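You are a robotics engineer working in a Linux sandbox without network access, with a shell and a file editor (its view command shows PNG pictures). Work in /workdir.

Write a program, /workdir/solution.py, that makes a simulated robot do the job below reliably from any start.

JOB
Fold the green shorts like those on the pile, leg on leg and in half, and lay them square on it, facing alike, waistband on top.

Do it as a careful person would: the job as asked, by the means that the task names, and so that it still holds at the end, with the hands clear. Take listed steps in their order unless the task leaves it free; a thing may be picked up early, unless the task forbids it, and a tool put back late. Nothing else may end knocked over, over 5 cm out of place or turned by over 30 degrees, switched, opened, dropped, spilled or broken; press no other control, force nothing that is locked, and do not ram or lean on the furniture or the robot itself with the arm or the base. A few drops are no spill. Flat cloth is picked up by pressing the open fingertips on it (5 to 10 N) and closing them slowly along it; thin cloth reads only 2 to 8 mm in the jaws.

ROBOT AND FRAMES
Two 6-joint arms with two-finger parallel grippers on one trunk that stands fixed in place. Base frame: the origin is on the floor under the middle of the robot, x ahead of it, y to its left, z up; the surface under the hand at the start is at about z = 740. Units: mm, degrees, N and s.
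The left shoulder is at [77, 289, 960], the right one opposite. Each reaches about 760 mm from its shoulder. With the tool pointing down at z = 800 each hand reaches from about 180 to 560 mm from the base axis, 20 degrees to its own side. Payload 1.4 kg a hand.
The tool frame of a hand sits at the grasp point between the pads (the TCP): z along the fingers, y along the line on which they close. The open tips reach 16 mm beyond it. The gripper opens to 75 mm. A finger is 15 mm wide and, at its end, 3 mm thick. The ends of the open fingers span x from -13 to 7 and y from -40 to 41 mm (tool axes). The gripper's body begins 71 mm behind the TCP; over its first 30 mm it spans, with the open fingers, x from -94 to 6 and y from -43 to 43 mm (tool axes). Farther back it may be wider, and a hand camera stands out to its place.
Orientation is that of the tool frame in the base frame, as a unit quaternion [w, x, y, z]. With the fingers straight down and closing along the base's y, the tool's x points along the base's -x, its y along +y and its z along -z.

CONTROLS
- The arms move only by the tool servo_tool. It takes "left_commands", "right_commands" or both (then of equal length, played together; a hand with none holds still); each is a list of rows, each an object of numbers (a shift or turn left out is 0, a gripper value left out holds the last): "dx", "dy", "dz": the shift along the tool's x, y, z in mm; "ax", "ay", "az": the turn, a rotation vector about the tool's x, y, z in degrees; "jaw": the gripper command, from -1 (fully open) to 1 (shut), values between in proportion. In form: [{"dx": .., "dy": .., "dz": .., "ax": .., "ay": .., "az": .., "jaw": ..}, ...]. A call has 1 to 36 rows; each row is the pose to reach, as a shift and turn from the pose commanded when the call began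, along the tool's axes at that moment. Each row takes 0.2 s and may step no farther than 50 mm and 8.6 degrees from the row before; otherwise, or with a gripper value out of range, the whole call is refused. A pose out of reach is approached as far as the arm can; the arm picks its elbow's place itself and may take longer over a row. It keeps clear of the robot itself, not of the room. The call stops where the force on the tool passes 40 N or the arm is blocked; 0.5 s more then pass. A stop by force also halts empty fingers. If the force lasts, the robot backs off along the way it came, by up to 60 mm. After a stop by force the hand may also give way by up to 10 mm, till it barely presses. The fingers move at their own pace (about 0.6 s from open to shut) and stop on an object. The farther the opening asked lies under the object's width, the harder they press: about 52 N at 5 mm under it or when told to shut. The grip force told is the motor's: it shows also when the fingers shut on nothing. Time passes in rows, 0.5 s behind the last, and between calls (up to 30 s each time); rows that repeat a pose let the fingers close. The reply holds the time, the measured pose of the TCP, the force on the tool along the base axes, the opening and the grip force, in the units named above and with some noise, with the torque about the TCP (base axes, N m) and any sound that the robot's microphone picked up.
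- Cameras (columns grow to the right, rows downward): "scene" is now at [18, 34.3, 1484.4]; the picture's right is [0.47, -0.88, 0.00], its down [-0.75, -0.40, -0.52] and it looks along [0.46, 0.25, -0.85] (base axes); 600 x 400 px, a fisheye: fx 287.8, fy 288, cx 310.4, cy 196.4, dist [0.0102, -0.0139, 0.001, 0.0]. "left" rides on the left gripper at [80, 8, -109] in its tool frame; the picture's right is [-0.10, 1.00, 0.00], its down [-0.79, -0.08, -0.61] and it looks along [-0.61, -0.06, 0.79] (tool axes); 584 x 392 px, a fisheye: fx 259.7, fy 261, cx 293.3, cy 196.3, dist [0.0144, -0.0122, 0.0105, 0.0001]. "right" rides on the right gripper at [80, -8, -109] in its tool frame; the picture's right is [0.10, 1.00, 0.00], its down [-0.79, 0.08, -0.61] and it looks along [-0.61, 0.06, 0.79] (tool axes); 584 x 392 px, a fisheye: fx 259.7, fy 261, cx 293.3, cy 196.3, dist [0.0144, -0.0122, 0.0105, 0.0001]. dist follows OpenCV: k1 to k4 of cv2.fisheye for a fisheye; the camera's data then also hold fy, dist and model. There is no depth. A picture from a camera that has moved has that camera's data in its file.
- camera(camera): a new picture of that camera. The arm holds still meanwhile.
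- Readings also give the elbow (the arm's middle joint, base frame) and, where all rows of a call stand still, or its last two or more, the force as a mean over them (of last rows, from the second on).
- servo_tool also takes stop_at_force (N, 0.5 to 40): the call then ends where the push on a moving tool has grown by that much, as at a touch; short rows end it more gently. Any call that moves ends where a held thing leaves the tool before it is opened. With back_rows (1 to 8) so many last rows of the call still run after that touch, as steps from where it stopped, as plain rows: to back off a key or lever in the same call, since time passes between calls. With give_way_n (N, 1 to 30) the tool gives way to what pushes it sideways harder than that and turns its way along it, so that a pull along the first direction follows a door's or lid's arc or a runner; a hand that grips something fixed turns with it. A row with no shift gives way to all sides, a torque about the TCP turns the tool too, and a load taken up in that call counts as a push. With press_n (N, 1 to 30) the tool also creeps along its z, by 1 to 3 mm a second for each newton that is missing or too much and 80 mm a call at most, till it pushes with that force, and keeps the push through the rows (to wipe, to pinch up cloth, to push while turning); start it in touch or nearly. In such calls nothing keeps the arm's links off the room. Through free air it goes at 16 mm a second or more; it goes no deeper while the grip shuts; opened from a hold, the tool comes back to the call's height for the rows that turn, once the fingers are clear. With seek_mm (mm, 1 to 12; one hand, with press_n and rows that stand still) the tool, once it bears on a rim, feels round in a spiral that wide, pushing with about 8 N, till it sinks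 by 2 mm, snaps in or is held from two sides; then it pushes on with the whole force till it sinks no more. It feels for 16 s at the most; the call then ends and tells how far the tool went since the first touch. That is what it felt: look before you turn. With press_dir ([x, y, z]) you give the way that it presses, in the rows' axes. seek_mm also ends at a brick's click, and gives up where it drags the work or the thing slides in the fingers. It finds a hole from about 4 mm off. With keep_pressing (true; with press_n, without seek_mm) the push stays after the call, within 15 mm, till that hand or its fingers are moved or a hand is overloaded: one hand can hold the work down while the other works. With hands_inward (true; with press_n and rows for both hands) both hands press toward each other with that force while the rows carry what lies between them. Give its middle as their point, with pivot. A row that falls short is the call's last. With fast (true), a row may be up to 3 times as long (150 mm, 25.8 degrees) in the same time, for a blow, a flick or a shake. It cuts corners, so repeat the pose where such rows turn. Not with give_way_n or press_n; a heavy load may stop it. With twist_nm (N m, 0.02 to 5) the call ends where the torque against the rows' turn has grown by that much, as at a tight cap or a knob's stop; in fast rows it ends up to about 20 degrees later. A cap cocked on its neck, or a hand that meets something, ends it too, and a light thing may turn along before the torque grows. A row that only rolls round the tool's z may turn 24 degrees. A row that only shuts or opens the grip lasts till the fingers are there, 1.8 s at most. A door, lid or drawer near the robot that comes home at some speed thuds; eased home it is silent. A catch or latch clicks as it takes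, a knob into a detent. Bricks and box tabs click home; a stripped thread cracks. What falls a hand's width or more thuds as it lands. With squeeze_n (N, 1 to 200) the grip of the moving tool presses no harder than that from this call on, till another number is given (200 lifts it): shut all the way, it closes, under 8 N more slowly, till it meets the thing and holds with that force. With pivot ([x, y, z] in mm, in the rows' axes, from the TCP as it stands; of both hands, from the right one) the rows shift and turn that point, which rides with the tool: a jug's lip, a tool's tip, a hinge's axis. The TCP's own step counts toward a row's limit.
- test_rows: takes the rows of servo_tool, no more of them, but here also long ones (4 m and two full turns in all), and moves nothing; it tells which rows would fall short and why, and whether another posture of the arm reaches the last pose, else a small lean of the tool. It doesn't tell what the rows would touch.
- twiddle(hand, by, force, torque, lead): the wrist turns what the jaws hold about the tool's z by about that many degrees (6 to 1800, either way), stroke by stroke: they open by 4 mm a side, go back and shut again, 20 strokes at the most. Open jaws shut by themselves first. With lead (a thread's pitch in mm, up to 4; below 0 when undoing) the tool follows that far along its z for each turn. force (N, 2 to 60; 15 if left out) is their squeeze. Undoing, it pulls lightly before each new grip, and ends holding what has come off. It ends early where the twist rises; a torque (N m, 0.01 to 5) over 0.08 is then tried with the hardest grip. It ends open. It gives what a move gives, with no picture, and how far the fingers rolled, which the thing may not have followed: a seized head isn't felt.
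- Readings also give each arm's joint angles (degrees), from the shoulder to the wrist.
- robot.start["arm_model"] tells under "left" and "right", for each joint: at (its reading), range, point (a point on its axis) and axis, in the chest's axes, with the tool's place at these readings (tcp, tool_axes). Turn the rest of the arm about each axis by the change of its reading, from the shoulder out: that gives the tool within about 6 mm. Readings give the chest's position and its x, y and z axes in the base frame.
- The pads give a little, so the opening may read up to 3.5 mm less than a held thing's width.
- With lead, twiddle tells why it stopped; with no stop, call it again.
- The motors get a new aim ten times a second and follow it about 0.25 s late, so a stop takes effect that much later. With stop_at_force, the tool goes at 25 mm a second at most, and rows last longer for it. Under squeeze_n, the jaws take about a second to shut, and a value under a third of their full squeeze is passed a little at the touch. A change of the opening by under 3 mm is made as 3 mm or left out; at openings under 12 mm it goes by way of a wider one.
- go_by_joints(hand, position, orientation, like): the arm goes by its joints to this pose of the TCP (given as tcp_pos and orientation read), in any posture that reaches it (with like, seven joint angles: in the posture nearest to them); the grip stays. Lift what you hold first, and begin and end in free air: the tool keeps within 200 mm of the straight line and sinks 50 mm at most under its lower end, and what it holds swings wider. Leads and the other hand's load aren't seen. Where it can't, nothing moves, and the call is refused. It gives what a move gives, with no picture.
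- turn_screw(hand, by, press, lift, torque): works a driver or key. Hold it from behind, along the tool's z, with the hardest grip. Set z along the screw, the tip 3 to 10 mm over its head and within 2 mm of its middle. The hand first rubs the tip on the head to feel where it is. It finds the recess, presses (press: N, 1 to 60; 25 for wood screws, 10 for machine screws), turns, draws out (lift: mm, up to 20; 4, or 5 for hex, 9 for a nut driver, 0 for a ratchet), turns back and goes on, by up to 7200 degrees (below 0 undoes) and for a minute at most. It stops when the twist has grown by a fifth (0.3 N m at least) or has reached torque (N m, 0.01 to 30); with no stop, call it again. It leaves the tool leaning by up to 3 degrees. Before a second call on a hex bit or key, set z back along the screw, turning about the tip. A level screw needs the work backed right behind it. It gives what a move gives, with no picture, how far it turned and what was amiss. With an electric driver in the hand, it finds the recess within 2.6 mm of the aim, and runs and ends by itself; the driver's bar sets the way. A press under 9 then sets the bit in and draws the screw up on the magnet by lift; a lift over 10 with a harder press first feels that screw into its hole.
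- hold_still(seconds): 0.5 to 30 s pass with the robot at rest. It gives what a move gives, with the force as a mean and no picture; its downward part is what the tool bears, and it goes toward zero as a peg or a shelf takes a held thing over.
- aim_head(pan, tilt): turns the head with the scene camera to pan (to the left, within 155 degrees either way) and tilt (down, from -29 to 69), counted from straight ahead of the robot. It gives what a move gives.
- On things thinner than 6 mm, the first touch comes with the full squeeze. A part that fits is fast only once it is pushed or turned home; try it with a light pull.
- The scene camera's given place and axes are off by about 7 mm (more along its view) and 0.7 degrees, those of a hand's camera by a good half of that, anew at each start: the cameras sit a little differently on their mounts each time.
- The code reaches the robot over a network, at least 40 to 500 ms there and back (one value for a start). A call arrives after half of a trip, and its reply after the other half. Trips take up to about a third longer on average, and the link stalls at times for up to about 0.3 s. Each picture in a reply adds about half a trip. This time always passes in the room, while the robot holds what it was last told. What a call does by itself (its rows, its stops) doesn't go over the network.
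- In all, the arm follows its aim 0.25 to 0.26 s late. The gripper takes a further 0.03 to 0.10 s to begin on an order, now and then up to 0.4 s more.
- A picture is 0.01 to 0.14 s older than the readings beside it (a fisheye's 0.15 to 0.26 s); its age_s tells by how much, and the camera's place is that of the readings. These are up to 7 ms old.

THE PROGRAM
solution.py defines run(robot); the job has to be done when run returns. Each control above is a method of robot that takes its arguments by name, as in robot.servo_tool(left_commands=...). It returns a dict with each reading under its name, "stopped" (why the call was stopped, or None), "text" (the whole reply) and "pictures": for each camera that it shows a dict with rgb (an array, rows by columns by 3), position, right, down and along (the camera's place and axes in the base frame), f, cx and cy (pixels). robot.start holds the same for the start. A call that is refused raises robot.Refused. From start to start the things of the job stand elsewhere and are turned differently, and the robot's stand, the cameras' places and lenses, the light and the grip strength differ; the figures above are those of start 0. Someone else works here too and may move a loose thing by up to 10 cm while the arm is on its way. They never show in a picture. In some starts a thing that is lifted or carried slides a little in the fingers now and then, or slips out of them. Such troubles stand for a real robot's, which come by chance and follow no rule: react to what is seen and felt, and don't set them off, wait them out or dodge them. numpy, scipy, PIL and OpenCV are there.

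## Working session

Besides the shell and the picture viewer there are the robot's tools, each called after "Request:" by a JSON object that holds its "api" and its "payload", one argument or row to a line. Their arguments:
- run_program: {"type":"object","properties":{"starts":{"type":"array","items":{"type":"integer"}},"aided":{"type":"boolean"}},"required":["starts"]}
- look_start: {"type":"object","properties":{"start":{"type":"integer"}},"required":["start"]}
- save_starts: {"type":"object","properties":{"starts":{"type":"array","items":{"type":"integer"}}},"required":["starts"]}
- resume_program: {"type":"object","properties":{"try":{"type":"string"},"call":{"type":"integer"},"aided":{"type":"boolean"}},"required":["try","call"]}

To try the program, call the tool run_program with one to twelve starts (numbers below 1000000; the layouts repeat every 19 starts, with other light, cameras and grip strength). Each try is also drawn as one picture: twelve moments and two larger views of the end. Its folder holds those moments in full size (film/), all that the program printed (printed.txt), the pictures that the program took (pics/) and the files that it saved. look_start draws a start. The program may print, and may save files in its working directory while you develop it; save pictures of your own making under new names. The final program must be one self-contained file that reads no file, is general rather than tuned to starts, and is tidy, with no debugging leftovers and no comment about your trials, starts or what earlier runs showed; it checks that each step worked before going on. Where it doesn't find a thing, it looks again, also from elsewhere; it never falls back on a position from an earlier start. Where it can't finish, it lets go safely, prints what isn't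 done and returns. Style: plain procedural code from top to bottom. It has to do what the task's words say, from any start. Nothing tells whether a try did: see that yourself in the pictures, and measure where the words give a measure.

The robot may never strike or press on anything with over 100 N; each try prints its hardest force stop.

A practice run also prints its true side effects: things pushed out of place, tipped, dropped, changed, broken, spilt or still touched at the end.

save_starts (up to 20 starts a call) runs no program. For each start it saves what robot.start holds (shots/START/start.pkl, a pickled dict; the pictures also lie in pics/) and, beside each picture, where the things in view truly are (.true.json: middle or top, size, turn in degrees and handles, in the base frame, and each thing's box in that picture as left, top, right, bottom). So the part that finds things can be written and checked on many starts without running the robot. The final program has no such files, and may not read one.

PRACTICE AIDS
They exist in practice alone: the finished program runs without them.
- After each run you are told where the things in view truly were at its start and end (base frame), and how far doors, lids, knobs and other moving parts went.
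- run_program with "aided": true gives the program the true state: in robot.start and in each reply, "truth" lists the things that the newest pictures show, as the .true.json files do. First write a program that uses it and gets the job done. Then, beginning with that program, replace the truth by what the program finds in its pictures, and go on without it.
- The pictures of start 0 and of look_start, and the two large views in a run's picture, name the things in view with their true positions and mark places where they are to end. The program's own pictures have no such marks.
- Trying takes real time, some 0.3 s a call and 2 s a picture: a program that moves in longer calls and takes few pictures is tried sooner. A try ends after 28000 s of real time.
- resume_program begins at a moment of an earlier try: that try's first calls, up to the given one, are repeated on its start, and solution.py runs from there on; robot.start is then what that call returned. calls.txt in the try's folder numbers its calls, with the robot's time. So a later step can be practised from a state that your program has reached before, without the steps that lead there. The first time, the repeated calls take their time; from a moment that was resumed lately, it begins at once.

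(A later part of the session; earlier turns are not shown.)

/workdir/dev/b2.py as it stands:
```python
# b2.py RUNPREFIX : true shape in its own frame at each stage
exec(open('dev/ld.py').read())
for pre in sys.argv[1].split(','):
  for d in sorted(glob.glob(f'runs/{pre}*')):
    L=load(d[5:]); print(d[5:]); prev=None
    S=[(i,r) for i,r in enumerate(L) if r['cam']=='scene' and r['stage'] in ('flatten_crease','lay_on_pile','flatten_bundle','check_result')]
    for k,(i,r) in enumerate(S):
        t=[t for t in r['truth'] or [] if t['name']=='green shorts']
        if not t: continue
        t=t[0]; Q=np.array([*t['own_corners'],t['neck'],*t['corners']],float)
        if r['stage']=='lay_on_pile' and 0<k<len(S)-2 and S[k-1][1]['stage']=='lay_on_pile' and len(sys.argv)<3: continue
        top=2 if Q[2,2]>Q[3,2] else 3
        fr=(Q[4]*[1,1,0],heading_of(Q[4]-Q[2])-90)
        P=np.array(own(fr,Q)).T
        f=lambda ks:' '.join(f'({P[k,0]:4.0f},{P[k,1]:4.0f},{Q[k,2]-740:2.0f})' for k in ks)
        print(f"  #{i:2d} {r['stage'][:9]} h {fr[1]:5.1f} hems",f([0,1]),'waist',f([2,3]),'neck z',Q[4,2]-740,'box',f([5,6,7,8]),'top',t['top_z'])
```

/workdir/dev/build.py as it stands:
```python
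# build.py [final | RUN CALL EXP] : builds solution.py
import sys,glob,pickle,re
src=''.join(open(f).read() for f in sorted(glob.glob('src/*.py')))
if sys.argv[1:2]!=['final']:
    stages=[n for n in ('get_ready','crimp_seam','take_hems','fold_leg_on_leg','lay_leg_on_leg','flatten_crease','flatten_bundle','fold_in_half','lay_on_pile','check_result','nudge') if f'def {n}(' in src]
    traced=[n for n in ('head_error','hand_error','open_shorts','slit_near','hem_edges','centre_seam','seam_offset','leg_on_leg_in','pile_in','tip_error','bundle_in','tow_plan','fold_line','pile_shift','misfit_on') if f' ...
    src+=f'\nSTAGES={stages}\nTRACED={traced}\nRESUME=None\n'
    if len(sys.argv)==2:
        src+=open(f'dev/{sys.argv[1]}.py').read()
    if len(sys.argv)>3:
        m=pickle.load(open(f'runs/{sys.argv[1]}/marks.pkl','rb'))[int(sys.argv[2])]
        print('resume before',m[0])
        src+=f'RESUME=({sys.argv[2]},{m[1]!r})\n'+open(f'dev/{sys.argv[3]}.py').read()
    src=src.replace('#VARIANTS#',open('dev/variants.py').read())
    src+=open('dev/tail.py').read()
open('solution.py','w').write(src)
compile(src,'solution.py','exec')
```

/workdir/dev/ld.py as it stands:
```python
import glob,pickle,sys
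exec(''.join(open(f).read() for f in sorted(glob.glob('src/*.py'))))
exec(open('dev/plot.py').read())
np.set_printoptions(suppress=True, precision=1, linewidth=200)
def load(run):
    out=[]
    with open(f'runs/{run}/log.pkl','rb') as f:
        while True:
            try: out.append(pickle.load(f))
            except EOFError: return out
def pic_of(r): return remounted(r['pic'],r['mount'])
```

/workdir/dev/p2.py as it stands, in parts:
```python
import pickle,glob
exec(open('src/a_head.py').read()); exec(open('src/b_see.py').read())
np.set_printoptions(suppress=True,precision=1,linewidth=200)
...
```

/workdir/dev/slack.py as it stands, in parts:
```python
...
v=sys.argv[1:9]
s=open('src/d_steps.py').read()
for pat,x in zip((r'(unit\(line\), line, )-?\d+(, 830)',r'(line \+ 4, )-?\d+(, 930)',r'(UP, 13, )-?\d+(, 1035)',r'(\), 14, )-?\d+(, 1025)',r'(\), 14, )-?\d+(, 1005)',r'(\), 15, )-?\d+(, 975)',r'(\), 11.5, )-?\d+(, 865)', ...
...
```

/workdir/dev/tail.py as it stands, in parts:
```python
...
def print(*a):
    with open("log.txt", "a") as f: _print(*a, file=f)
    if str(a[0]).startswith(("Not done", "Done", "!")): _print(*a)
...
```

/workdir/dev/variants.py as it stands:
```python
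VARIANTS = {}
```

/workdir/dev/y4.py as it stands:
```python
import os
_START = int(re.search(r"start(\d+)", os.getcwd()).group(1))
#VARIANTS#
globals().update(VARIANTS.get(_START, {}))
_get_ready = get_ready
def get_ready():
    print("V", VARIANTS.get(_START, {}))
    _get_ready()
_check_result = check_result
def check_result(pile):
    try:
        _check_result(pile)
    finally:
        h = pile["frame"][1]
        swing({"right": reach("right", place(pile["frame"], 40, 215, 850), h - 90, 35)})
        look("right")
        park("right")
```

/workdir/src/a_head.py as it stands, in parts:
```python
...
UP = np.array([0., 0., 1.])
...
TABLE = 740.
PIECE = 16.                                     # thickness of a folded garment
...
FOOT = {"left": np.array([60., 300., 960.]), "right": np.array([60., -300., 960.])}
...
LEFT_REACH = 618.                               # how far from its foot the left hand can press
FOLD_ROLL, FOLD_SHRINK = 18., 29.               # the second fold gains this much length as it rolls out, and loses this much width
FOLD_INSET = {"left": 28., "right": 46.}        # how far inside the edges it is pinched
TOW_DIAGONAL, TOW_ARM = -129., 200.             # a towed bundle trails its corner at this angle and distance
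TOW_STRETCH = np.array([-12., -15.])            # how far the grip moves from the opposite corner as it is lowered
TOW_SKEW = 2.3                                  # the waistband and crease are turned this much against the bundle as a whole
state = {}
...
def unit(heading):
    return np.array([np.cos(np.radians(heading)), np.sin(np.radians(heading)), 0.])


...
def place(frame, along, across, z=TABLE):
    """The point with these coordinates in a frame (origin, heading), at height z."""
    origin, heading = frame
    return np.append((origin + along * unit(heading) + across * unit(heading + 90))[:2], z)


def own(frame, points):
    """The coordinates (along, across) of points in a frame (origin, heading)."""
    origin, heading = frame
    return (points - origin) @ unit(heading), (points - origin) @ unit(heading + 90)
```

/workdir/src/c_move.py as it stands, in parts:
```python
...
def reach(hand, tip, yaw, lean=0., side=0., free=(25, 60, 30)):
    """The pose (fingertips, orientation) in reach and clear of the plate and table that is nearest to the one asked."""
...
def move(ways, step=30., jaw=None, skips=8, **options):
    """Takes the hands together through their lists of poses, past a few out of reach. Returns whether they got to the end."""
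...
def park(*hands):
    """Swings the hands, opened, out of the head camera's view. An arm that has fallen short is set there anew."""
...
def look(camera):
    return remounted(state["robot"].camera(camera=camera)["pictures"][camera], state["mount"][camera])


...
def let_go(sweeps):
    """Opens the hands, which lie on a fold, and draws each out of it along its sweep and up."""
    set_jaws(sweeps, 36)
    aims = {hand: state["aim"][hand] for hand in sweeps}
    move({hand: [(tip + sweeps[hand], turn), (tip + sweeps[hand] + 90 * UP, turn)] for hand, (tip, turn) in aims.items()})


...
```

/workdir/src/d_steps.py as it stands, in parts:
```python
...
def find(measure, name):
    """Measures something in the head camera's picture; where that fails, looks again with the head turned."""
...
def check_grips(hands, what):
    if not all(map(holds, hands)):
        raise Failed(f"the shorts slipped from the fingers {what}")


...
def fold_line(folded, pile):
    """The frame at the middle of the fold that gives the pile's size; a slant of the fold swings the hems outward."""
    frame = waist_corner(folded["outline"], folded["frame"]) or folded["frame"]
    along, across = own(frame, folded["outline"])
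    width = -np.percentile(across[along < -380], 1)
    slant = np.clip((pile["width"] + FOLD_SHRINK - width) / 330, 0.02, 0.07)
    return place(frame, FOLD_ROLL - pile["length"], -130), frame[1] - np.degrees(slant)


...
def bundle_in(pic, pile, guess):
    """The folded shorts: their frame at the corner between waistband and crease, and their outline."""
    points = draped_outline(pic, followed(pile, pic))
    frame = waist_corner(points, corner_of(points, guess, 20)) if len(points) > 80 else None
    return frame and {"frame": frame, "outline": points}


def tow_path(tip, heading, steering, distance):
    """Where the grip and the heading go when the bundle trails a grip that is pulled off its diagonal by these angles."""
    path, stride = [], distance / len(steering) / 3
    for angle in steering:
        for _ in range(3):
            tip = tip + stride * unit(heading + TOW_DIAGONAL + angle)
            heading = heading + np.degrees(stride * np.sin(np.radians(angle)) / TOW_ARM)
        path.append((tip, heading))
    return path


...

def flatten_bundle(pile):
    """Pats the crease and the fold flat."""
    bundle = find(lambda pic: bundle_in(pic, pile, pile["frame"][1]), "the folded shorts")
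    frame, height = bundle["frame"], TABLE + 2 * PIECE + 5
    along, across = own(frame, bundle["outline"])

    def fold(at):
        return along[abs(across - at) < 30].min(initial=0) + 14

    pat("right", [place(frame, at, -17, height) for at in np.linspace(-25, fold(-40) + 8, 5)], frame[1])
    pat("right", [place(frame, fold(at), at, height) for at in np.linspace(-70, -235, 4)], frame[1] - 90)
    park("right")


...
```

```bash
cd /workdir; cp -r src /tmp/src_085; python3 - <<'E'
import re
p='src/a_head.py'; s=open(p).read()
s=s.replace("FOLD_ROLL, FOLD_SHRINK = 18., 29. ","FOLD_ROLL, FOLD_SHRINK = 7., 44.  ")
s=s.replace("TOW_DIAGONAL, TOW_ARM = -129., 200.","TOW_DIAGONAL, TOW_ARM = -125., 235.")
s=s.replace("TOW_STRETCH = np.array([-12., -15.])            # how far the grip moves from the opposite corner as it is lowered",
"TOW_STRETCH = np.array([-18., -10.])            # how far the grip moves from the opposite corner as it is lowered\nTOW_BLIND, TOW_MARGIN = 125., 10.               # over its last stretch the bundle hangs across the pile's edge; it is stopped this short")
open(p,'w').write(s)
p='src/d_steps.py'; s=open(p).read()
s=s.replace("/ 330, 0.02, 0.07)","/ 330, 0.03, 0.125)")
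a=s.index("def tow_path("); b=s.index("def flatten_bundle(")
new='''def trailed(heading, shift):
    """The bundle's heading after its grip has been pulled a short way."""
    return heading + np.degrees(shift @ unit(heading + TOW_DIAGONAL + 90) / TOW_ARM)


def tow_path(tip, heading, steering, distance):
    """Where the grip and the heading go when the bundle trails a grip that is pulled off its diagonal by these angles."""
    path = []
    for angle in steering:
        for _ in range(3):
            shift = distance / len(steering) / 3 * unit(heading + TOW_DIAGONAL + angle)
            tip, heading = tip + shift, trailed(heading, shift)
        path.append((tip, heading))
    return path


def tow_plan(heading, grip, pile):
    """The path, and its length, on which the grip lays the bundle square on the pile, steering least at the end.

    grip is the fingertips' place in the bundle's frame.
    """
    tip, goal_heading = read("right")[0] * [1, 1, 0], pile["frame"][1] + TOW_SKEW
    goal = place((place(pile["frame"], pile["length"] / 2 - 3, pile["width"] / 2 + 1), goal_heading), *grip, 0)
    count = int(np.clip(np.linalg.norm(goal - tip) / 30, 1, 14))
    farthest = max(570, np.linalg.norm((goal - FOOT["right"])[:2]))

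    def misfit(v):
        path = tow_path(tip, heading, v[:-1], v[-1])
        beyond = [max(0, np.linalg.norm((p - FOOT["right"])[:2]) - farthest) for p, _ in path]
        middle = place(path[-1], 110, 100) - place((goal, goal_heading), 110, 100)
        weights = 0.03 + 0.6 * np.exp(-v[-1] * np.linspace(1, 0, count) / 100) * min(1, v[-1] / 400)
        return [*middle[:2], 2.5 * (path[-1][1] - goal_heading), *v[:-1] * weights, *np.diff(v[:-1]) * 0.04, *beyond, 0.01 * v[-1]]

    v = least_squares(misfit, [*np.zeros(count), np.linalg.norm(goal - tip) + 1], x_scale=[10] * count + [50],
                      bounds=([-60] * count + [0], [60] * count + [2000])).x
    return tow_path(tip, heading, v[:-1], v[-1]), v[-1]


def tow(path, distance):
    """Pulls the grip along the first quarter of a path, lower toward its end. Returns the heading and the length left."""
    lag = np.clip(state["aim"]["right"][0] - read("right")[0], -20, 20) * (distance < 600)
    way = []
    for i, (point, heading) in enumerate(path[:int(np.ceil(len(path) / 4))]):
        left_to_go = distance * (1 - (i + 1) / len(path))
        high = np.clip((left_to_go - 20) / 110, 0, 1)
        way.append(reach("right", point + (TABLE + 2 * PIECE + 25 + 35 * high) * UP + lag, heading - 90, 0, 14 + 11 * high))
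    move({"right": way})
    check_grips(["right"], "on their way to the pile")
    return trailed(heading, read("right")[0] - point), left_to_go


def lay_on_pile(pile):
    """Draws the folded shorts by their corner onto the pile, steering by the head camera."""
    def seen(guess):
        frame = find(lambda pic: bundle_in(pic, pile, guess), "the folded shorts")["frame"]
        return frame[1], np.array(own(frame, read("right")[0]))

    heading, left_to_go = 18., np.inf
    for _ in range(20):
        if left_to_go > TOW_BLIND:
            heading, grip = seen(heading)
            grip += TOW_STRETCH - TOW_MARGIN * unit(TOW_DIAGONAL)[:2]
        heading, left_to_go = tow(*tow_plan(heading, grip, pile))
        if left_to_go < 1:
            break
    for _ in range(2):
        heading, grip = seen(heading)
        path, distance = tow_plan(heading, grip, pile)
        if distance < 5:
            break
        heading, _ = tow(path, distance)
    let_go({"right": 22 * unit(heading + 180)})
    park("right")


'''
s=s[:a]+new+s[b:]
open(p,'w').write(s)
E
cat > dev/d9.py <<'E'
# simulates the tow controller against a differently behaving bundle
exec(open('dev/ld.py').read())
rng=np.random.default_rng(0)
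import time
S={}
def read(hand): return S['tip'],None
for P,ph in (((440,-484),-3),((395,-586),-14),((380,-560),-22),((420,-612),13),((424,-669),25),((405,-728),26)):
  for dd,arm_ in ((-125,235),(-119,180),(-131,180),(-131,280)):
    pile=dict(frame=(np.array([*P,0.]),ph),length=271,width=301)
    S['tip']=np.array([330,-144,0.]); h=18.; left=np.inf; log=[]; t0=time.time()
    for k in range(20):
        if left>TOW_BLIND: est=h; grip=np.array([-225.,-218])+TOW_STRETCH-TOW_MARGIN*unit(TOW_DIAGONAL)[:2]
        path,dist=tow_plan(est,grip,pile)
        n=int(np.ceil(len(path)/4)); D_,A_=(dd,arm_) if left>160 else (-126,250)
        for pt,est in path[:n]:
            sh=(pt-S['tip'])/4
            for _ in range(4): h+=np.degrees(sh@unit(h+D_+90)/A_)
            S['tip']=pt
        left=dist*(1-n/len(path)); log.append(f'{left:.0f}:{h-ph:.0f}')
        if left<1: break
    c=own(pile['frame'],place((S['tip'],h),*-grip,0))
    print(P,ph,dd,arm_,'corner',np.round(c),'h',round(h-ph,1),' '.join(log),f'{time.time()-t0:.1f}s')
E
python3 dev/d9.py
```

```text
(440, -484) -3 -125 235 corner [122. 160.] h 4.6 555:73 414:76 311:56 204:35 134:21 99:16 66:12 33:8 0:5 0.5s
(440, -484) -3 -119 180 corner [140. 145.] h 0.9 555:80 418:78 314:51 217:25 148:4 122:-4 84:-7 43:-4 0:1 0.5s
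(440, -484) -3 -131 180 corner [132. 152.] h 2.5 555:87 423:88 296:56 193:32 129:16 98:9 66:4 33:2 0:3 0.5s
(440, -484) -3 -131 280 corner [109. 167.] h 7.3 555:68 409:74 308:59 204:42 136:32 104:27 70:21 35:15 0:7 0.6s
(395, -586) -14 -125 235 corner [126. 158.] h 3.9 661:87 486:77 349:59 252:39 187:26 123:15 92:11 61:8 30:6 0:4 0.9s
(395, -586) -14 -119 180 corner [143. 142.] h 0.1 661:95 492:75 352:50 254:24 195:5 138:-10 111:-12 75:-10 38:-6 0:0 0.9s
(395, -586) -14 -131 180 corner [135. 150.] h 2.0 661:102 499:85 356:62 257:38 192:22 130:6 100:1 67:-0 34:0 0:2 0.8s
(395, -586) -14 -131 280 corner [109. 171.] h 7.5 661:82 482:78 347:64 252:48 188:38 125:29 93:23 62:18 31:13 0:8 0.9s
(380, -560) -22 -125 235 corner [123. 160.] h 4.5 663:95 493:85 353:65 254:45 189:32 125:20 92:15 61:11 31:8 0:5 0.7s
(380, -560) -22 -119 180 corner [143. 142.] h 0.1 663:103 497:83 357:58 256:31 195:12 137:-7 116:-12 79:-11 40:-6 0:0 0.7s
(380, -560) -22 -131 180 corner [132. 152.] h 2.5 663:111 501:93 360:68 260:44 193:28 129:12 100:5 67:2 33:2 0:2 0.7s
(380, -560) -22 -131 280 corner [102. 169.] h 8.9 663:90 488:86 350:70 255:54 191:44 127:34 98:28 66:22 33:16 0:9 0.7s
(420, -612) 13 -125 235 corner [130. 154.] h 2.9 548:49 396:42 296:23 197:9 131:5 98:4 65:4 33:3 0:3 0.6s
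(420, -612) 13 -119 180 corner [140. 145.] h 0.6 548:55 413:43 289:7 203:-11 139:-12 105:-10 71:-7 36:-4 0:1 0.7s
(420, -612) 13 -131 180 corner [132. 152.] h 2.4 548:62 427:54 296:22 201:1 135:-1 102:-0 68:1 34:2 0:2 0.7s
(420, -612) 13 -131 280 corner [121. 160.] h 4.7 548:45 385:42 289:28 191:18 127:15 97:14 65:11 32:8 0:5 0.5s
(424, -669) 25 -125 235 corner [130. 154.] h 2.8 488:20 349:16 253:9 190:5 127:4 95:3 63:3 32:3 0:3 0.3s
(424, -669) 25 -119 180 corner [138. 147.] h 1.1 488:22 349:13 255:-0 194:-6 130:-7 98:-6 66:-4 33:-2 0:1 0.4s
(424, -669) 25 -131 180 corner [128. 155.] h 3.3 488:29 355:25 258:14 194:8 129:6 97:6 65:5 32:4 0:3 0.4s
(424, -669) 25 -131 280 corner [124. 159.] h 4.2 488:20 348:18 253:14 190:13 127:11 96:11 64:9 32:7 0:4 0.4s
(405, -728) 26 -125 235 corner [131. 153.] h 2.8 514:15 367:13 275:8 184:4 122:3 92:3 61:3 31:3 0:3 0.3s
(405, -728) 26 -119 180 corner [139. 145.] h 0.8 514:14 367:9 276:-0 185:-5 124:-6 93:-5 62:-3 31:-1 0:1 0.3s
(405, -728) 26 -131 180 corner [126. 157.] h 3.8 514:22 371:21 279:14 186:8 124:7 93:6 62:5 31:4 0:4 0.3s
(405, -728) 26 -131 280 corner [123. 160.] h 4.5 514:15 367:16 276:13 184:11 123:10 92:9 62:8 31:6 0:4 0.3s
```

```bash
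cd /workdir; sed -i 's/, -20, 20) \* (distance < 600)/, -20, 20)/' src/d_steps.py; python3 dev/build.py y4; awk '/===== take_hems/,/===== fold_in_half/' runs/085_start10/log.txt | cut -c1-230 | head -70; ls runs/085_start10/film
```

```text
===== take_hems after call 24
  25 servo t=50.8 [6s] R [292  -4 814] [10  0  0] F=[-2 -3  0] M=-0.06 w=75.0 g=0  
  26 look#7 right
      hand_error [-0.9, 0.5, 2.0, -0.0, -0.0, -0.1]
  27 look#8 right
      slit_near [2.5, -7.2, 46.9]
  28 servo t=52.5 [1s] R [292   4 774] [10  0  1] F=[0 0 1] M=-0.01 w=75.0 g=0  
  29 servo t=54.0 [5s] R [292  -2 743] [10  0 -1] F=[-2  0  8] M=0.31 w=74.8 g=0  
  30 servo t=54.9 [6s] R [291  -1 743] [10 -1 -2] F=[-2 -2  8] M=-0.27 w=74.8 g=0  
  31 servo t=55.8 [6s] R [291  -1 743] [10 -1 -2] F=[ 0 -1  9] M=-0.20 w=74.8 g=0  
  32 servo t=56.7 [6s] R [292  -1 743] [10 -1 -2] F=[ 2  1 12] M=0.05 w=75.0 g=0  
  33 look#9 right
      slit_near [6.9, -4.7, 47.9]
  34 servo t=59.2 [20s] R [292  -2 742] [10  0 -1] F=[ 0  1 11] M=0.02 w=27.7 g=1  
  35 servo t=60.8 [8s] R [289  -5 769] [10 -1 -1] F=[ 0 -1  0] M=-0.04 w=30.6 g=0  
  36 servo t=62.5 [2s] R [298  -4 771] [10  0 -1] F=[ 0 -1  1] M=0.05 w=75.0 g=0  
  37 servo t=64.0 [6s] R [299  -5 743] [10  0 -1] F=[-1  0 10] M=0.19 w=75.0 g=0  
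  38 servo t=64.9 [6s] R [298  -4 743] [10 -1 -2] F=[-2 -2  8] M=-0.12 w=75.0 g=0  
  39 look#10 right
        TRUTH green shorts {'centre': [471, 32, 743], 'top_z': 762, 'own_corners': [[173, 265, 744], [281, -294, 743], [742, -117, 745], [667, 266, 750]], 'neck': [713, 79, 742]}
      slit_near [-1.3, -0.4, 2.7]
  40 servo t=70.3 [49s] R [298  -2 745] [10 -1 -1] F=[2 1 1] M=-0.00 w=20.9 g=0 stopped in row 11 (right hand): the held thing left the tool; the commanded pose is now the measured one TEXT stopped in row 11 (right hand): the held
  41 servo t=71.6 [12s] R [300  -3 743] [10  0 -2] F=[-2 -1  9] M=-0.03 w=20.0 g=0  
  42 servo t=73.3 [15s] R [301  -3 743] [10  0 -2] F=[ 0  0 11] M=-0.00 w=3.3 g=58  
  43 servo t=74.2 [8s] R [301  -3 744] [10  0 -2] F=[0 0 3] M=-0.02 w=3.3 g=58  
  44 look#11 right
        TRUTH green shorts {'centre': [466, 30, 743], 'top_z': 772, 'own_corners': [[164, 227, 747], [262, -263, 748], [734, -120, 745], [656, 266, 751]], 'neck': [712, 78, 742]}
      hem_edges [-74.2, -59.1]
  45 servo t=76.6 [14s] R [271 -11 777] [ 9 -4 36] F=[ 3  1 -2] M=0.11 w=3.3 g=58  
  46 look#12 right
        TRUTH green shorts {'centre': [435, 21, 747], 'top_z': 800, 'own_corners': [[135, 207, 745], [227, -264, 745], [701, -125, 745], [623, 252, 753]], 'neck': [684, 72, 742]}
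      hem_edges [-74.7, -62.5]
  47 servo t=77.9 [7s] R [263 -12 776] [10 -6 37] F=[ 0  0 -1] M=0.09 w=3.3 g=58  
  48 servo t=83.3 [42s] L [620  68 800] [ 6 34  0] F=[2 0 1] M=-0.02 w=74.8 g=0  
  49 look#13 left
        TRUTH green shorts {'centre': [429, 19, 746], 'top_z': 800, 'own_corners': [[129, 206, 745], [221, -266, 745], [695, -126, 745], [617, 250, 753]], 'neck': [677, 70, 742]}
      seam_offset 3.0
      seam_offset -23.5
      centre_seam -23.5
  50 servo t=84.9 [10s] L [628  49 768] [10 37  0] F=[-6  4  1] M=0.04 w=44.0 g=0  
  51 servo t=87.3 [17s] L [626  48 748] [ 9 37  1] F=[-7  3 15] M=0.25 w=43.8 g=0  
  52 servo t=88.2 [6s] L [627  50 749] [10 37  0] F=[-1  0 15] M=0.21 w=43.8 g=0  
  53 servo t=89.1 [6s] L [627  50 748] [10 38 -2] F=[-1  1 15] M=0.20 w=43.8 g=0  
  54 servo t=90.0 [7s] L [628  50 748] [ 9 38 -3] F=[-2  0 16] M=-0.08 w=44.0 g=0  
  55 servo t=91.5 [9s] L [623  50 757] [ 9 37 -4] F=[ 2 -2 -1] M=-0.01 w=44.0 g=0  
  56 servo t=92.6 [7s] L [631  42 770] [10 38 -7] F=[-3  2  1] M=0.01 w=44.0 g=0  
  57 servo t=95.0 [20s] L [627  43 748] [ 9 37 -4] F=[-6  3 15] M=-0.05 w=44.0 g=0  
  58 servo t=97.3 [28s] L [630  42 748] [ 9 37 -4] F=[-2  1 14] M=-0.13 w=17.8 g=3  
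  59 servo t=98.6 [12s] L [630  42 748] [ 9 38 -4] F=[-6  2 15] M=0.01 w=4.0 g=46  
  60 servo t=99.9 [10s] L [632  43 753] [10 39 -5] F=[-4  2  5] M=-0.06 w=4.0 g=46  
===== lay_leg_on_leg after call 60
  61 servo t=102.8 [21s] L [599  -1 954] [ 10  32 -32] F=[-1  0 -2] M=-0.09 w=4.0 g=46 | R [ 266 -121 1026] [ 9 -1 24] F=[ 0  0 -4] M=-0.05 w=3.3 g=58  
  62 servo t=108.9 [41s] L [621 304 765] [ 10  30 -31] F=[-3 -2  0] M=-0.02 w=4.0 g=46 | R [262 236 763] [ 8 -5 24] F=[-3 -6  1] M=0.02 w=3.3 g=58  
  63 servo t=110.1 [9s] L [621 304 765] [ 10  30 -31] F=[-2 -1  1] M=0.01 w=35.9 g=0 | R [264 240 765] [ 8 -4 25] F=[2 1 0] M=0.05 w=36.3 g=0  
  64 servo t=112.3 [11s] L [613 345 832] [  9  29 -10] F=[-2 -1 -1] M=0.01 w=35.9 g=0 | R [259 262 833] [ 6  7 24] F=[ 1  3 -1] M=-0.06 w=36.3 g=0  
  65 servo t=119.4 [8s] L [ 92 597 994] [75  0  0] F=[0 2 1] M=-0.00 w=74.8 g=0 | R [  93 -594  997] [-75   1   1] F=[ 0 -2  1] M=-0.03 w=75.0 g=0  
===== flatten_crease after call 65
  66 look#14 scene
        TRUTH green shorts {'centre': [442, 168, 747], 'top_z': 768, 'own_corners': [[205, -1, 742], [223, -20, 758], [687, 132, 744], [626, 201, 741]], 'neck': [667, 313, 746]}
      leg_on_leg_in {'frame': [[666.2, 319.1, 0.0], 5.0], 'length': 483.9, 'width': 299.1}
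  67 servo t=125.2 [7s] L [340 273 802] [-84   0   0] F=[-1  1  0] M=-0.01 w=29.9 g=0  
  68 servo t=127.3 [10s] L [344 293 742] [-86   1   1] F=[ 0 -4 10] M=-0.13 w=29.9 g=0  
  69 servo t=128.4 [10s] L [337 296 765] [-85   0  -1] F=[ 2  0 -3] M=0.02 w=29.9 g=0  
  70 servo t=129.8 [2s] L [436 294 799] [-85   1   0] F=[-3  0  1] M=-0.01 w=29.9 g=0  
  71 servo t=131.9 [9s] L [440 318 743] [-85   1   0] F=[ 1 -3  9] M=0.00 w=29.7 g=0  
  72 servo t=133.0 [8s] L [432 320 764] [-85   0  -2] F=[ 0  0 -1] M=-0.03 w=29.9 g=0  
  73 servo t=134.3 [2s] L [436 319 836] [-85   0  -1] F=[-1 -1  0] M=-0.04 w=29.9 g=0  
  74 servo t=139.2 [6s] L [ 89 595 989] [74 -1  0] F=[ 0  0 -1] M=-0.01 w=75.0 g=0  
  75 look#15 scene
        TRUTH green shorts {'centre': [443, 195, 746], 'top_z': 769, 'own_corners': [[204, 34, 742], [221, 15, 760], [682, 144, 746], [626, 211, 741]], 'neck': [676, 326, 746]}
00_0s.png
01_15s.png
02_45s.png
03_62s.png
04_89s.png
05_127s.png
06_163s.png
07_215s.png
08_235s.png
09_244s.png
10_286s.png
11_293s.png
```

View /workdir/runs/085_start10/film.png

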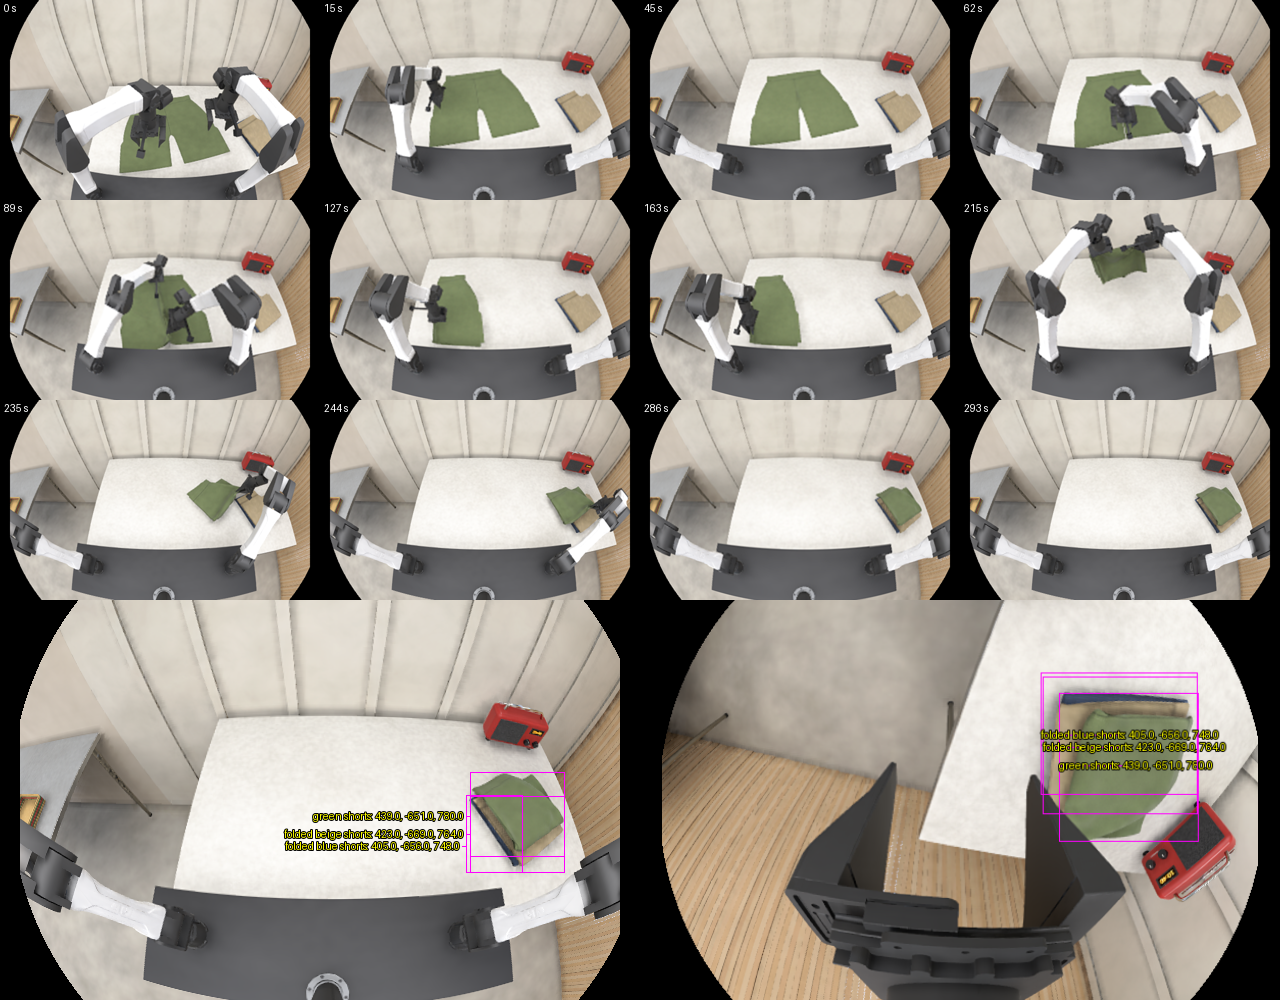

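```bash
cd /workdir; cat >> dev/y4.py <<'E'
_move = move
def move(ways, *a, **k):
    if globals().get("SNAP") and state.get("stage") == "lay_leg_on_leg" and len(ways) == 2 and len(ways["left"]) in (3, 6) and "jaw" not in k:
        for i in range(len(ways["left"])):
            ok = _move({h: w[i:i + 1] for h, w in ways.items()}, *a, **k)
            look("scene")
        return ok
    return _move(ways, *a, **k)
E
echo 'VARIANTS = {10: dict(SNAP=True)}' > dev/variants.py; python3 dev/build.py y4
```

```text
(no output)
```

Request:
{"api": "run_program", "payload": {
  "starts": [10,3,9,13],
  "aided": true
}}

```text
start 10: the program ran to its end; ended at 285 s after 150 calls; force stops 0; side effects: none; picture: runs/086_start10/film.png
truly, at the start (base frame, mm): green shorts middle [490.0, -35.0, 743.0], its own corners (two of the hem, then the upper outer ends) [[199.0, 234.0, 746.0], [313.0, -390.0, 746.0], [763.0, -187.0, 747.0], [692.0, 199.0, 751.0]], the middle of its top edge [728.0, 8.0, 742.0], 100% lying open
truly, at the end (base frame, mm): green shorts middle [406.0, -662.0, 781.0], its own corners (two of the hem, then the upper outer ends) [[537.0, -773.0, 787.0], [517.0, -796.0, 772.0], [575.0, -639.0, 800.0], [562.0, -644.0, 772.0]], the middle of its top edge [496.0, -485.0, 774.0], 32% lying open; folded beige shorts middle [424.0, -669.0, 764.0], turned -65.0 degrees; folded blue shorts middle [406.0, -656.0, 748.0], turned -68.0 degrees
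truly, parts that move: radio volume knob turns from 0 (shut) to 270 (open) degrees: 0 at the start, 0 to 0 on the way, 0 at the end; radio tuning knob turns from 0 (shut) to 270 (open) degrees: 0 at the start, 0 to 0 on the way, 0 at the end
Done: the shorts lie folded on the pile.

start 3: the program ran to its end; ended at 276 s after 145 calls; force stops 0; side effects: none; picture: runs/086_start3/film.png
truly, at the start (base frame, mm): green shorts middle [488.0, 39.0, 743.0], its own corners (two of the hem, then the upper outer ends) [[299.0, 387.0, 747.0], [207.0, -240.0, 747.0], [698.0, -192.0, 747.0], [755.0, 197.0, 751.0]], the middle of its top edge [727.0, 4.0, 742.0], 100% lying open
truly, at the end (base frame, mm): green shorts middle [401.0, -603.0, 781.0], its own corners (two of the hem, then the upper outer ends) [[508.0, -752.0, 781.0], [498.0, -754.0, 773.0], [560.0, -621.0, 807.0], [561.0, -604.0, 776.0]], the middle of its top edge [520.0, -443.0, 782.0], 31% lying open; folded beige shorts middle [420.0, -612.0, 764.0], turned -77.0 degrees; folded blue shorts middle [414.0, -606.0, 748.0], turned -79.0 degrees
truly, parts that move: radio volume knob turns from 0 (shut) to 270 (open) degrees: 0 at the start, 0 to 0 on the way, 0 at the end; radio tuning knob turns from 0 (shut) to 270 (open) degrees: 0 at the start, 0 to 0 on the way, 0 at the end
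Done: the shorts lie folded on the pile.

start 9: the program ran to its end; ended at 279 s after 150 calls; force stops 0; side effects: none; picture: runs/086_start9/film.png
truly, at the start (base frame, mm): green shorts middle [459.0, -46.0, 743.0], its own corners (two of the hem, then the upper outer ends) [[257.0, 295.0, 746.0], [188.0, -335.0, 746.0], [678.0, -269.0, 747.0], [720.0, 122.0, 751.0]], the middle of its top edge [700.0, -72.0, 742.0], 100% lying open
truly, at the end (base frame, mm): green shorts middle [373.0, -740.0, 781.0], its own corners (two of the hem, then the upper outer ends) [[503.0, -865.0, 775.0], [475.0, -877.0, 751.0], [540.0, -700.0, 804.0], [533.0, -704.0, 774.0]], the middle of its top edge [450.0, -545.0, 775.0], 33% lying open; folded beige shorts middle [405.0, -728.0, 764.0], turned -64.0 degrees; folded blue shorts middle [387.0, -715.0, 748.0], turned -67.0 degrees
truly, parts that move: radio volume knob turns from 0 (shut) to 270 (open) degrees: 0 at the start, 0 to 0 on the way, 0 at the end; radio tuning knob turns from 0 (shut) to 270 (open) degrees: 0 at the start, 0 to 0 on the way, 0 at the end
Not done: the shorts are not square on the pile: their edges lie [-4. 29.  7. 52.] mm beyond it (far, near, left, right)

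start 13: the program ran to its end; ended at 252 s after 127 calls; force stops 0; side effects: none; picture: runs/086_start13/film.png
truly, at the start (base frame, mm): green shorts middle [456.0, 137.0, 743.0], its own corners (two of the hem, then the upper outer ends) [[204.0, 443.0, 746.0], [233.0, -190.0, 746.0], [706.0, -50.0, 747.0], [688.0, 342.0, 751.0]], the middle of its top edge [698.0, 148.0, 742.0], 100% lying open
truly, at the end (base frame, mm): green shorts middle [353.0, -468.0, 780.0], its own corners (two of the hem, then the upper outer ends) [[380.0, -648.0, 777.0], [330.0, -641.0, 773.0], [482.0, -576.0, 799.0], [478.0, -572.0, 778.0]], the middle of its top edge [546.0, -398.0, 777.0], 33% lying open; folded beige shorts middle [364.0, -491.0, 764.0], turned -112.0 degrees; folded blue shorts middle [370.0, -477.0, 748.0], turned -115.0 degrees
truly, parts that move: radio volume knob turns from 0 (shut) to 270 (open) degrees: 0 at the start, 0 to 0 on the way, 0 at the end; radio tuning knob turns from 0 (shut) to 270 (open) degrees: 0 at the start, 0 to 0 on the way, 0 at the end
Not done: the shorts are not square on the pile: their edges lie [21. 15.  7. -7.] mm beyond it (far, near, left, right)
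```

```bash
cd /workdir; python3 dev/d6.py 086 8 | cut -c1-190; python3 dev/b2.py 086 | cut -c1-200 | grep -v "#1[5-9] flatten_c"; python3 dev/fin.py 086 4 | cut -c1-220; grep -h "fold_line" runs/086*/log.txt
```

```text
086_start10 25
   lay_o tip ( 133, 305) neck ( 311, 573) z  4 seen ( 303, 590) h  15.9 seen  16.0 mid ( 188, 413) true a   57..358 c  233..578 seen a   60..361 c  216..577
   lay_o tip (  94, 181) neck ( 280, 434) z  4 seen ( 274, 453) h  13.3 seen  13.1 mid ( 150, 282) true a   23..319 c   97..440 seen a   26..322 c   92..441
   lay_o tip (  30, 110) neck ( 251, 346) z  5 seen ( 245, 364) h   7.3 seen   7.1 mid ( 106, 209) true a  -15..273 c   44..350 seen a  -13..275 c   16..358
   lay_o tip ( -17,  62) neck ( 222, 286) z  6 seen ( 218, 303) h   2.8 seen   1.9 mid (  68, 160) true a  -45..230 c   -5..289 seen a  -54..231 c  -36..303
   lay_o tip (-107, -86) neck ( 146, 141) z 35 seen ( 146, 157) h   1.7 seen   2.0 mid ( -10,  18) true a -115..152 c -150..150 seen a -129..155 c -185..156
   lay_o tip (-110, -90) neck ( 144, 137) z 36 seen ( 143, 153) h   1.7 seen   1.9 mid ( -12,  14) true a -117..150 c -155..146 seen a -130..153 c -200..154
   flatt tip             neck ( 144, 136) z 35 seen ( 143, 153) h   1.7 seen   1.9 mid ( -13,  14) true a -137..149 c -156..146 seen a -136..151 c -149..154
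   check tip             neck ( 143, 136) z 34 seen ( 141, 163) h   2.2 seen   2.7 mid ( -13,  14) true a -140..150 c -154..149 seen a -139..154 c -148..162
086_start13 -22
   lay_o tip ( 187, 230) neck (   3, 489) z  4 seen ( -11, 488) h  83.2 seen  84.1 mid ( 111, 316) true a  -35..299 c  228..489 seen a  -32..323 c  201..487
   lay_o tip ( 160, 106) neck ( 122, 442) z  4 seen ( 107, 444) h  54.3 seen  55.8 mid ( 134, 236) true a  -37..312 c   72..442 seen a  -31..298 c   73..438
   lay_o tip (  88,  46) neck ( 198, 361) z  4 seen ( 183, 366) h  28.2 seen  29.8 mid ( 121, 174) true a  -38..285 c    7..361 seen a  -35..291 c   -5..357
   lay_o tip (  24,  22) neck ( 226, 296) z  4 seen ( 211, 304) h  10.5 seen  12.3 mid (  98, 140) true a  -37..259 c  -25..296 seen a  -38..263 c   -9..298
   lay_o tip (-112, -87) neck ( 143, 166) z 38 seen ( 138, 174) h   2.3 seen   3.4 mid (  -8,  29) true a -119..151 c -139..166 seen a -133..177 c -131..170
   lay_o tip (-122,-101) neck ( 134, 153) z 38 seen ( 125, 163) h   2.3 seen   3.5 mid ( -18,  17) true a -130..142 c -153..153 seen a -140..162 c -143..163
   flatt tip             neck ( 134, 153) z 38 seen ( 125, 164) h   2.2 seen   3.8 mid ( -18,  16) true a -137..142 c -153..153 seen a -143..162 c -143..164
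   check tip             neck ( 134, 154) z 37 seen ( 125, 164) h   2.2 seen   3.2 mid ( -19,  17) true a -139..141 c -152..154 seen a -149..162 c -142..163
086_start3 13
   lay_o tip ( 184, 183) neck ( 227, 489) z 13 seen ( 216, 498) h  38.0 seen  40.2 mid ( 185, 296) true a   18..337 c  143..491 seen a   27..349 c   92..489
   lay_o tip (  99, 142) neck ( 264, 413) z 13 seen ( 256, 427) h  14.7 seen  17.4 mid ( 149, 251) true a    7..309 c   82..417 seen a   12..323 c   73..416
   lay_o tip (  21, 100) neck ( 247, 331) z 13 seen ( 241, 346) h   3.5 seen   5.2 mid ( 101, 198) true a  -20..257 c   26..337 seen a  -19..271 c   12..342
   lay_o tip ( -25,  54) neck ( 211, 278) z 13 seen ( 205, 292) h   1.2 seen   1.8 mid (  62, 152) true a  -56..215 c  -19..283 seen a  -54..225 c  -45..291
   lay_o tip (-102, -88) neck ( 143, 157) z 45 seen ( 141, 174) h   2.0 seen   3.7 mid (  -6,  26) true a -127..149 c -141..165 seen a -132..162 c -142..173
   lay_o tip (-107, -95) neck ( 140, 151) z 45 seen ( 137, 170) h   1.6 seen   3.9 mid ( -10,  21) true a -130..146 c -148..159 seen a -134..157 c -140..166
   flatt tip             neck ( 136, 141) z 45 seen ( 131, 159) h   1.0 seen   2.8 mid ( -16,  12) true a -136..140 c -157..149 seen a -139..146 c -162..157
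   check tip             neck ( 135, 142) z 42 seen ( 130, 163) h  -0.3 seen   3.3 mid ( -16,  13) true a -138..139 c -156..150 seen a -142..144 c -166..163
086_start9 26
   lay_o tip (  87, 206) neck ( 293, 478) z  4 seen ( 288, 493) h  12.2 seen  12.9 mid ( 161, 316) true a   34..331 c  119..478 seen a   37..334 c  130..485
   lay_o tip (  31, 135) neck ( 262, 396) z  4 seen ( 257, 412) h   8.9 seen   9.6 mid ( 120, 243) true a   -1..289 c   68..396 seen a    1..292 c   46..406
   lay_o tip ( -30,  67) neck ( 218, 323) z  4 seen ( 214, 340) h   7.2 seen   6.9 mid (  71, 179) true a  -49..240 c    9..323 seen a  -47..241 c  -31..336
   lay_o tip ( -64,  16) neck ( 188, 273) z  4 seen ( 185, 289) h   6.4 seen   5.9 mid (  39, 131) true a  -77..208 c  -45..273 seen a  -84..208 c  -92..286
   lay_o tip (-140,-107) neck ( 124, 156) z 36 seen ( 126, 170) h   6.6 seen   5.3 mid ( -25,  10) true a -144..145 c -170..156 seen a -148..144 c -233..166
   lay_o tip (-144,-108) neck ( 122, 153) z 36 seen ( 124, 169) h   6.2 seen   5.3 mid ( -27,   8) true a -145..142 c -172..153 seen a -149..142 c -232..166
   flatt tip             neck ( 121, 145) z 36 seen ( 123, 161) h   5.1 seen   4.2 mid ( -33,   1) true a -153..137 c -166..145 seen a -163..136 c -209..159
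   check tip             neck ( 121, 145) z 35 seen ( 126, 162) h   4.1 seen   2.5 mid ( -34,   3) true a -155..134 c -166..145 seen a -164..135 c -203..164
086_start10
  #23 flatten_c h   8.0 hems (-496,-233, 1) (-485,-263,12) waist (   0,-181,10) ( -27,-180, 1) neck z 3.0 box (-455,  30, 7) (-485,-263,12) (   0,-181,10) (   1,   5,12) top 764.0
  #24 flatten_c h   3.6 hems (-486,-250, 1) (-474,-278,16) waist (  -0,-177,11) ( -28,-178, 2) neck z 2.0 box (-466,  16, 7) (-474,-278,16) (  -0,-177,11) (   0,   7,10) top 762.0
  #25 flatten_c h   6.5 hems (-493,-235, 1) (-481,-265,13) waist (   0,-177,11) ( -27,-178, 2) neck z 2.0 box (-457,  29, 7) (-481,-265,13) (   0,-177,11) (  -0,   8, 8) top 759.0
  #29 lay_on_pi h  19.1 hems (-107,-287,11) (-146,-308, 1) waist (  -0,-168,30) ( -19,-177, 1) neck z 4.0 box (-267,  12,29) (-266,-275,24) (-111,-294, 2) (   0,   6,12) top 808.0
  #36 flatten_b h  26.7 hems ( -93,-274,46) (-121,-288,32) waist (  -0,-176,55) ( -13,-171,32) neck z 35.0 box (-262,  18,57) (-289,-264,49) ( -98,-284,37) (   1,   4,44) top 814.0
  #37 check_res h  27.2 hems ( -95,-275,47) (-123,-286,32) waist (   0,-173,60) ( -14,-172,32) neck z 34.0 box (-265,  22,41) (-293,-263,35) (-100,-283,38) (   1,   5,41) top 800.0
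086_start13
  #14 flatten_c h   9.0 hems (-501,-256, 4) (-483,-282, 3) waist (  -0,-192,26) ( -12,-185, 7) neck z 8.0 box (-456,   9,14) (-483,-282, 3) (  -0,-192,26) (   0,   0, 8) top 766.0
  #20 lay_on_pi h  19.4 hems ( -80,-295, 9) (-149,-313, 2) waist (   0,-183,31) ( -10,-186, 7) neck z 4.0 box (-262,   2,33) (-270,-282,14) ( -80,-295, 9) (   0,   0, 4) top 804.0
  #28 flatten_b h -19.8 hems ( -73,-291,37) (-121,-302,33) waist (  -0,-189,57) (  -5,-186,37) neck z 38.0 box (-282,-279,48) ( -73,-291,37) (   0,   0,38) (-266,  -1,64) top 807.0
  #29 check_res h -19.8 hems ( -72,-291,37) (-121,-302,33) waist (  -0,-189,59) (  -5,-187,38) neck z 37.0 box (-284,-281,35) ( -72,-291,37) (   0,   0,37) (-273,   1,48) top 799.0
086_start3
  #22 lay_on_pi h  14.1 hems ( -92,-307,12) (-106,-312, 1) waist (  -0,-176,39) (  -2,-172, 6) neck z 13.0 box (-267,  -5,29) (-240,-282,29) ( -92,-307,12) (  -2,   5, 5) top 813.0
  #30 flatten_b h  14.0 hems ( -87,-296,40) ( -98,-296,33) waist (  -0,-186,58) (  -0,-165,34) neck z 45.0 box (-272,  -1,55) (-270,-275,35) ( -87,-296,40) (  -2,   8,39) top 801.0
  #31 check_res h  12.7 hems ( -79,-299,41) ( -90,-299,33) waist (  -0,-182,67) (   5,-166,36) neck z 42.0 box (-274,  -5,48) (-262,-282,32) ( -79,-299,41) (  -2,   8,37) top 807.0
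086_start9
  #21 lay_on_pi h  22.1 hems (-120,-309,13) (-171,-326, 1) waist (   0,-178,33) ( -11,-180, 2) neck z 4.0 box (-265,   3,32) (-277,-290,27) (-120,-309,13) (   0,   0, 4) top 809.0
  #29 flatten_b h  31.1 hems (-120,-301,33) (-151,-295, 9) waist (  -0,-182,58) ( -10,-179,34) neck z 36.0 box (-268,   6,54) (-300,-278,49) (-120,-301,33) (   0,   0,36) top 803.0
  #30 check_res h  30.1 hems (-115,-303,35) (-145,-300,11) waist (  -0,-179,64) (  -8,-179,34) neck z 35.0 box (-270,   5,45) (-296,-281,47) (-115,-303,35) (   0,   0,35) top 804.0
086_start10 mid (-13,14) hems (58,-142) (31,-154) waist (150,-37) (136,-36) (143,136) fold (-123,149) (-140,-138) L 290 W 303 seen a -138..152 c -148..164 top 800.0
086_start13 mid (-19,17) hems (74,-140) (25,-152) waist (141,-35) (136,-32) (134,154) fold (-139,-137) (74,-140) L 280 W 306 seen a -153..151 c -144..164 top 799.0
086_start3 mid (-16,13) hems (54,-156) (44,-156) waist (134,-40) (139,-24) (135,142) fold (-138,139) (-128,-139) L 278 W 306 seen a -142..143 c -154..166 top 807.0
086_start9 mid (-34,3) hems (28,-166) (-2,-165) waist (134,-34) (126,-35) (121,145) fold (-149,130) (-155,-157) L 288 W 311 seen a -159..135 c -162..168 top 804.0
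      fold_line [[416.2, 195.3, 740.0], -3.2]
      fold_line [[429.5, 195.8, 740.0], -2.6]
      fold_line [[439.5, 201.3, 740.0], -3.2]
      fold_line [[431.3, 187.3, 740.0], -1.8]
```

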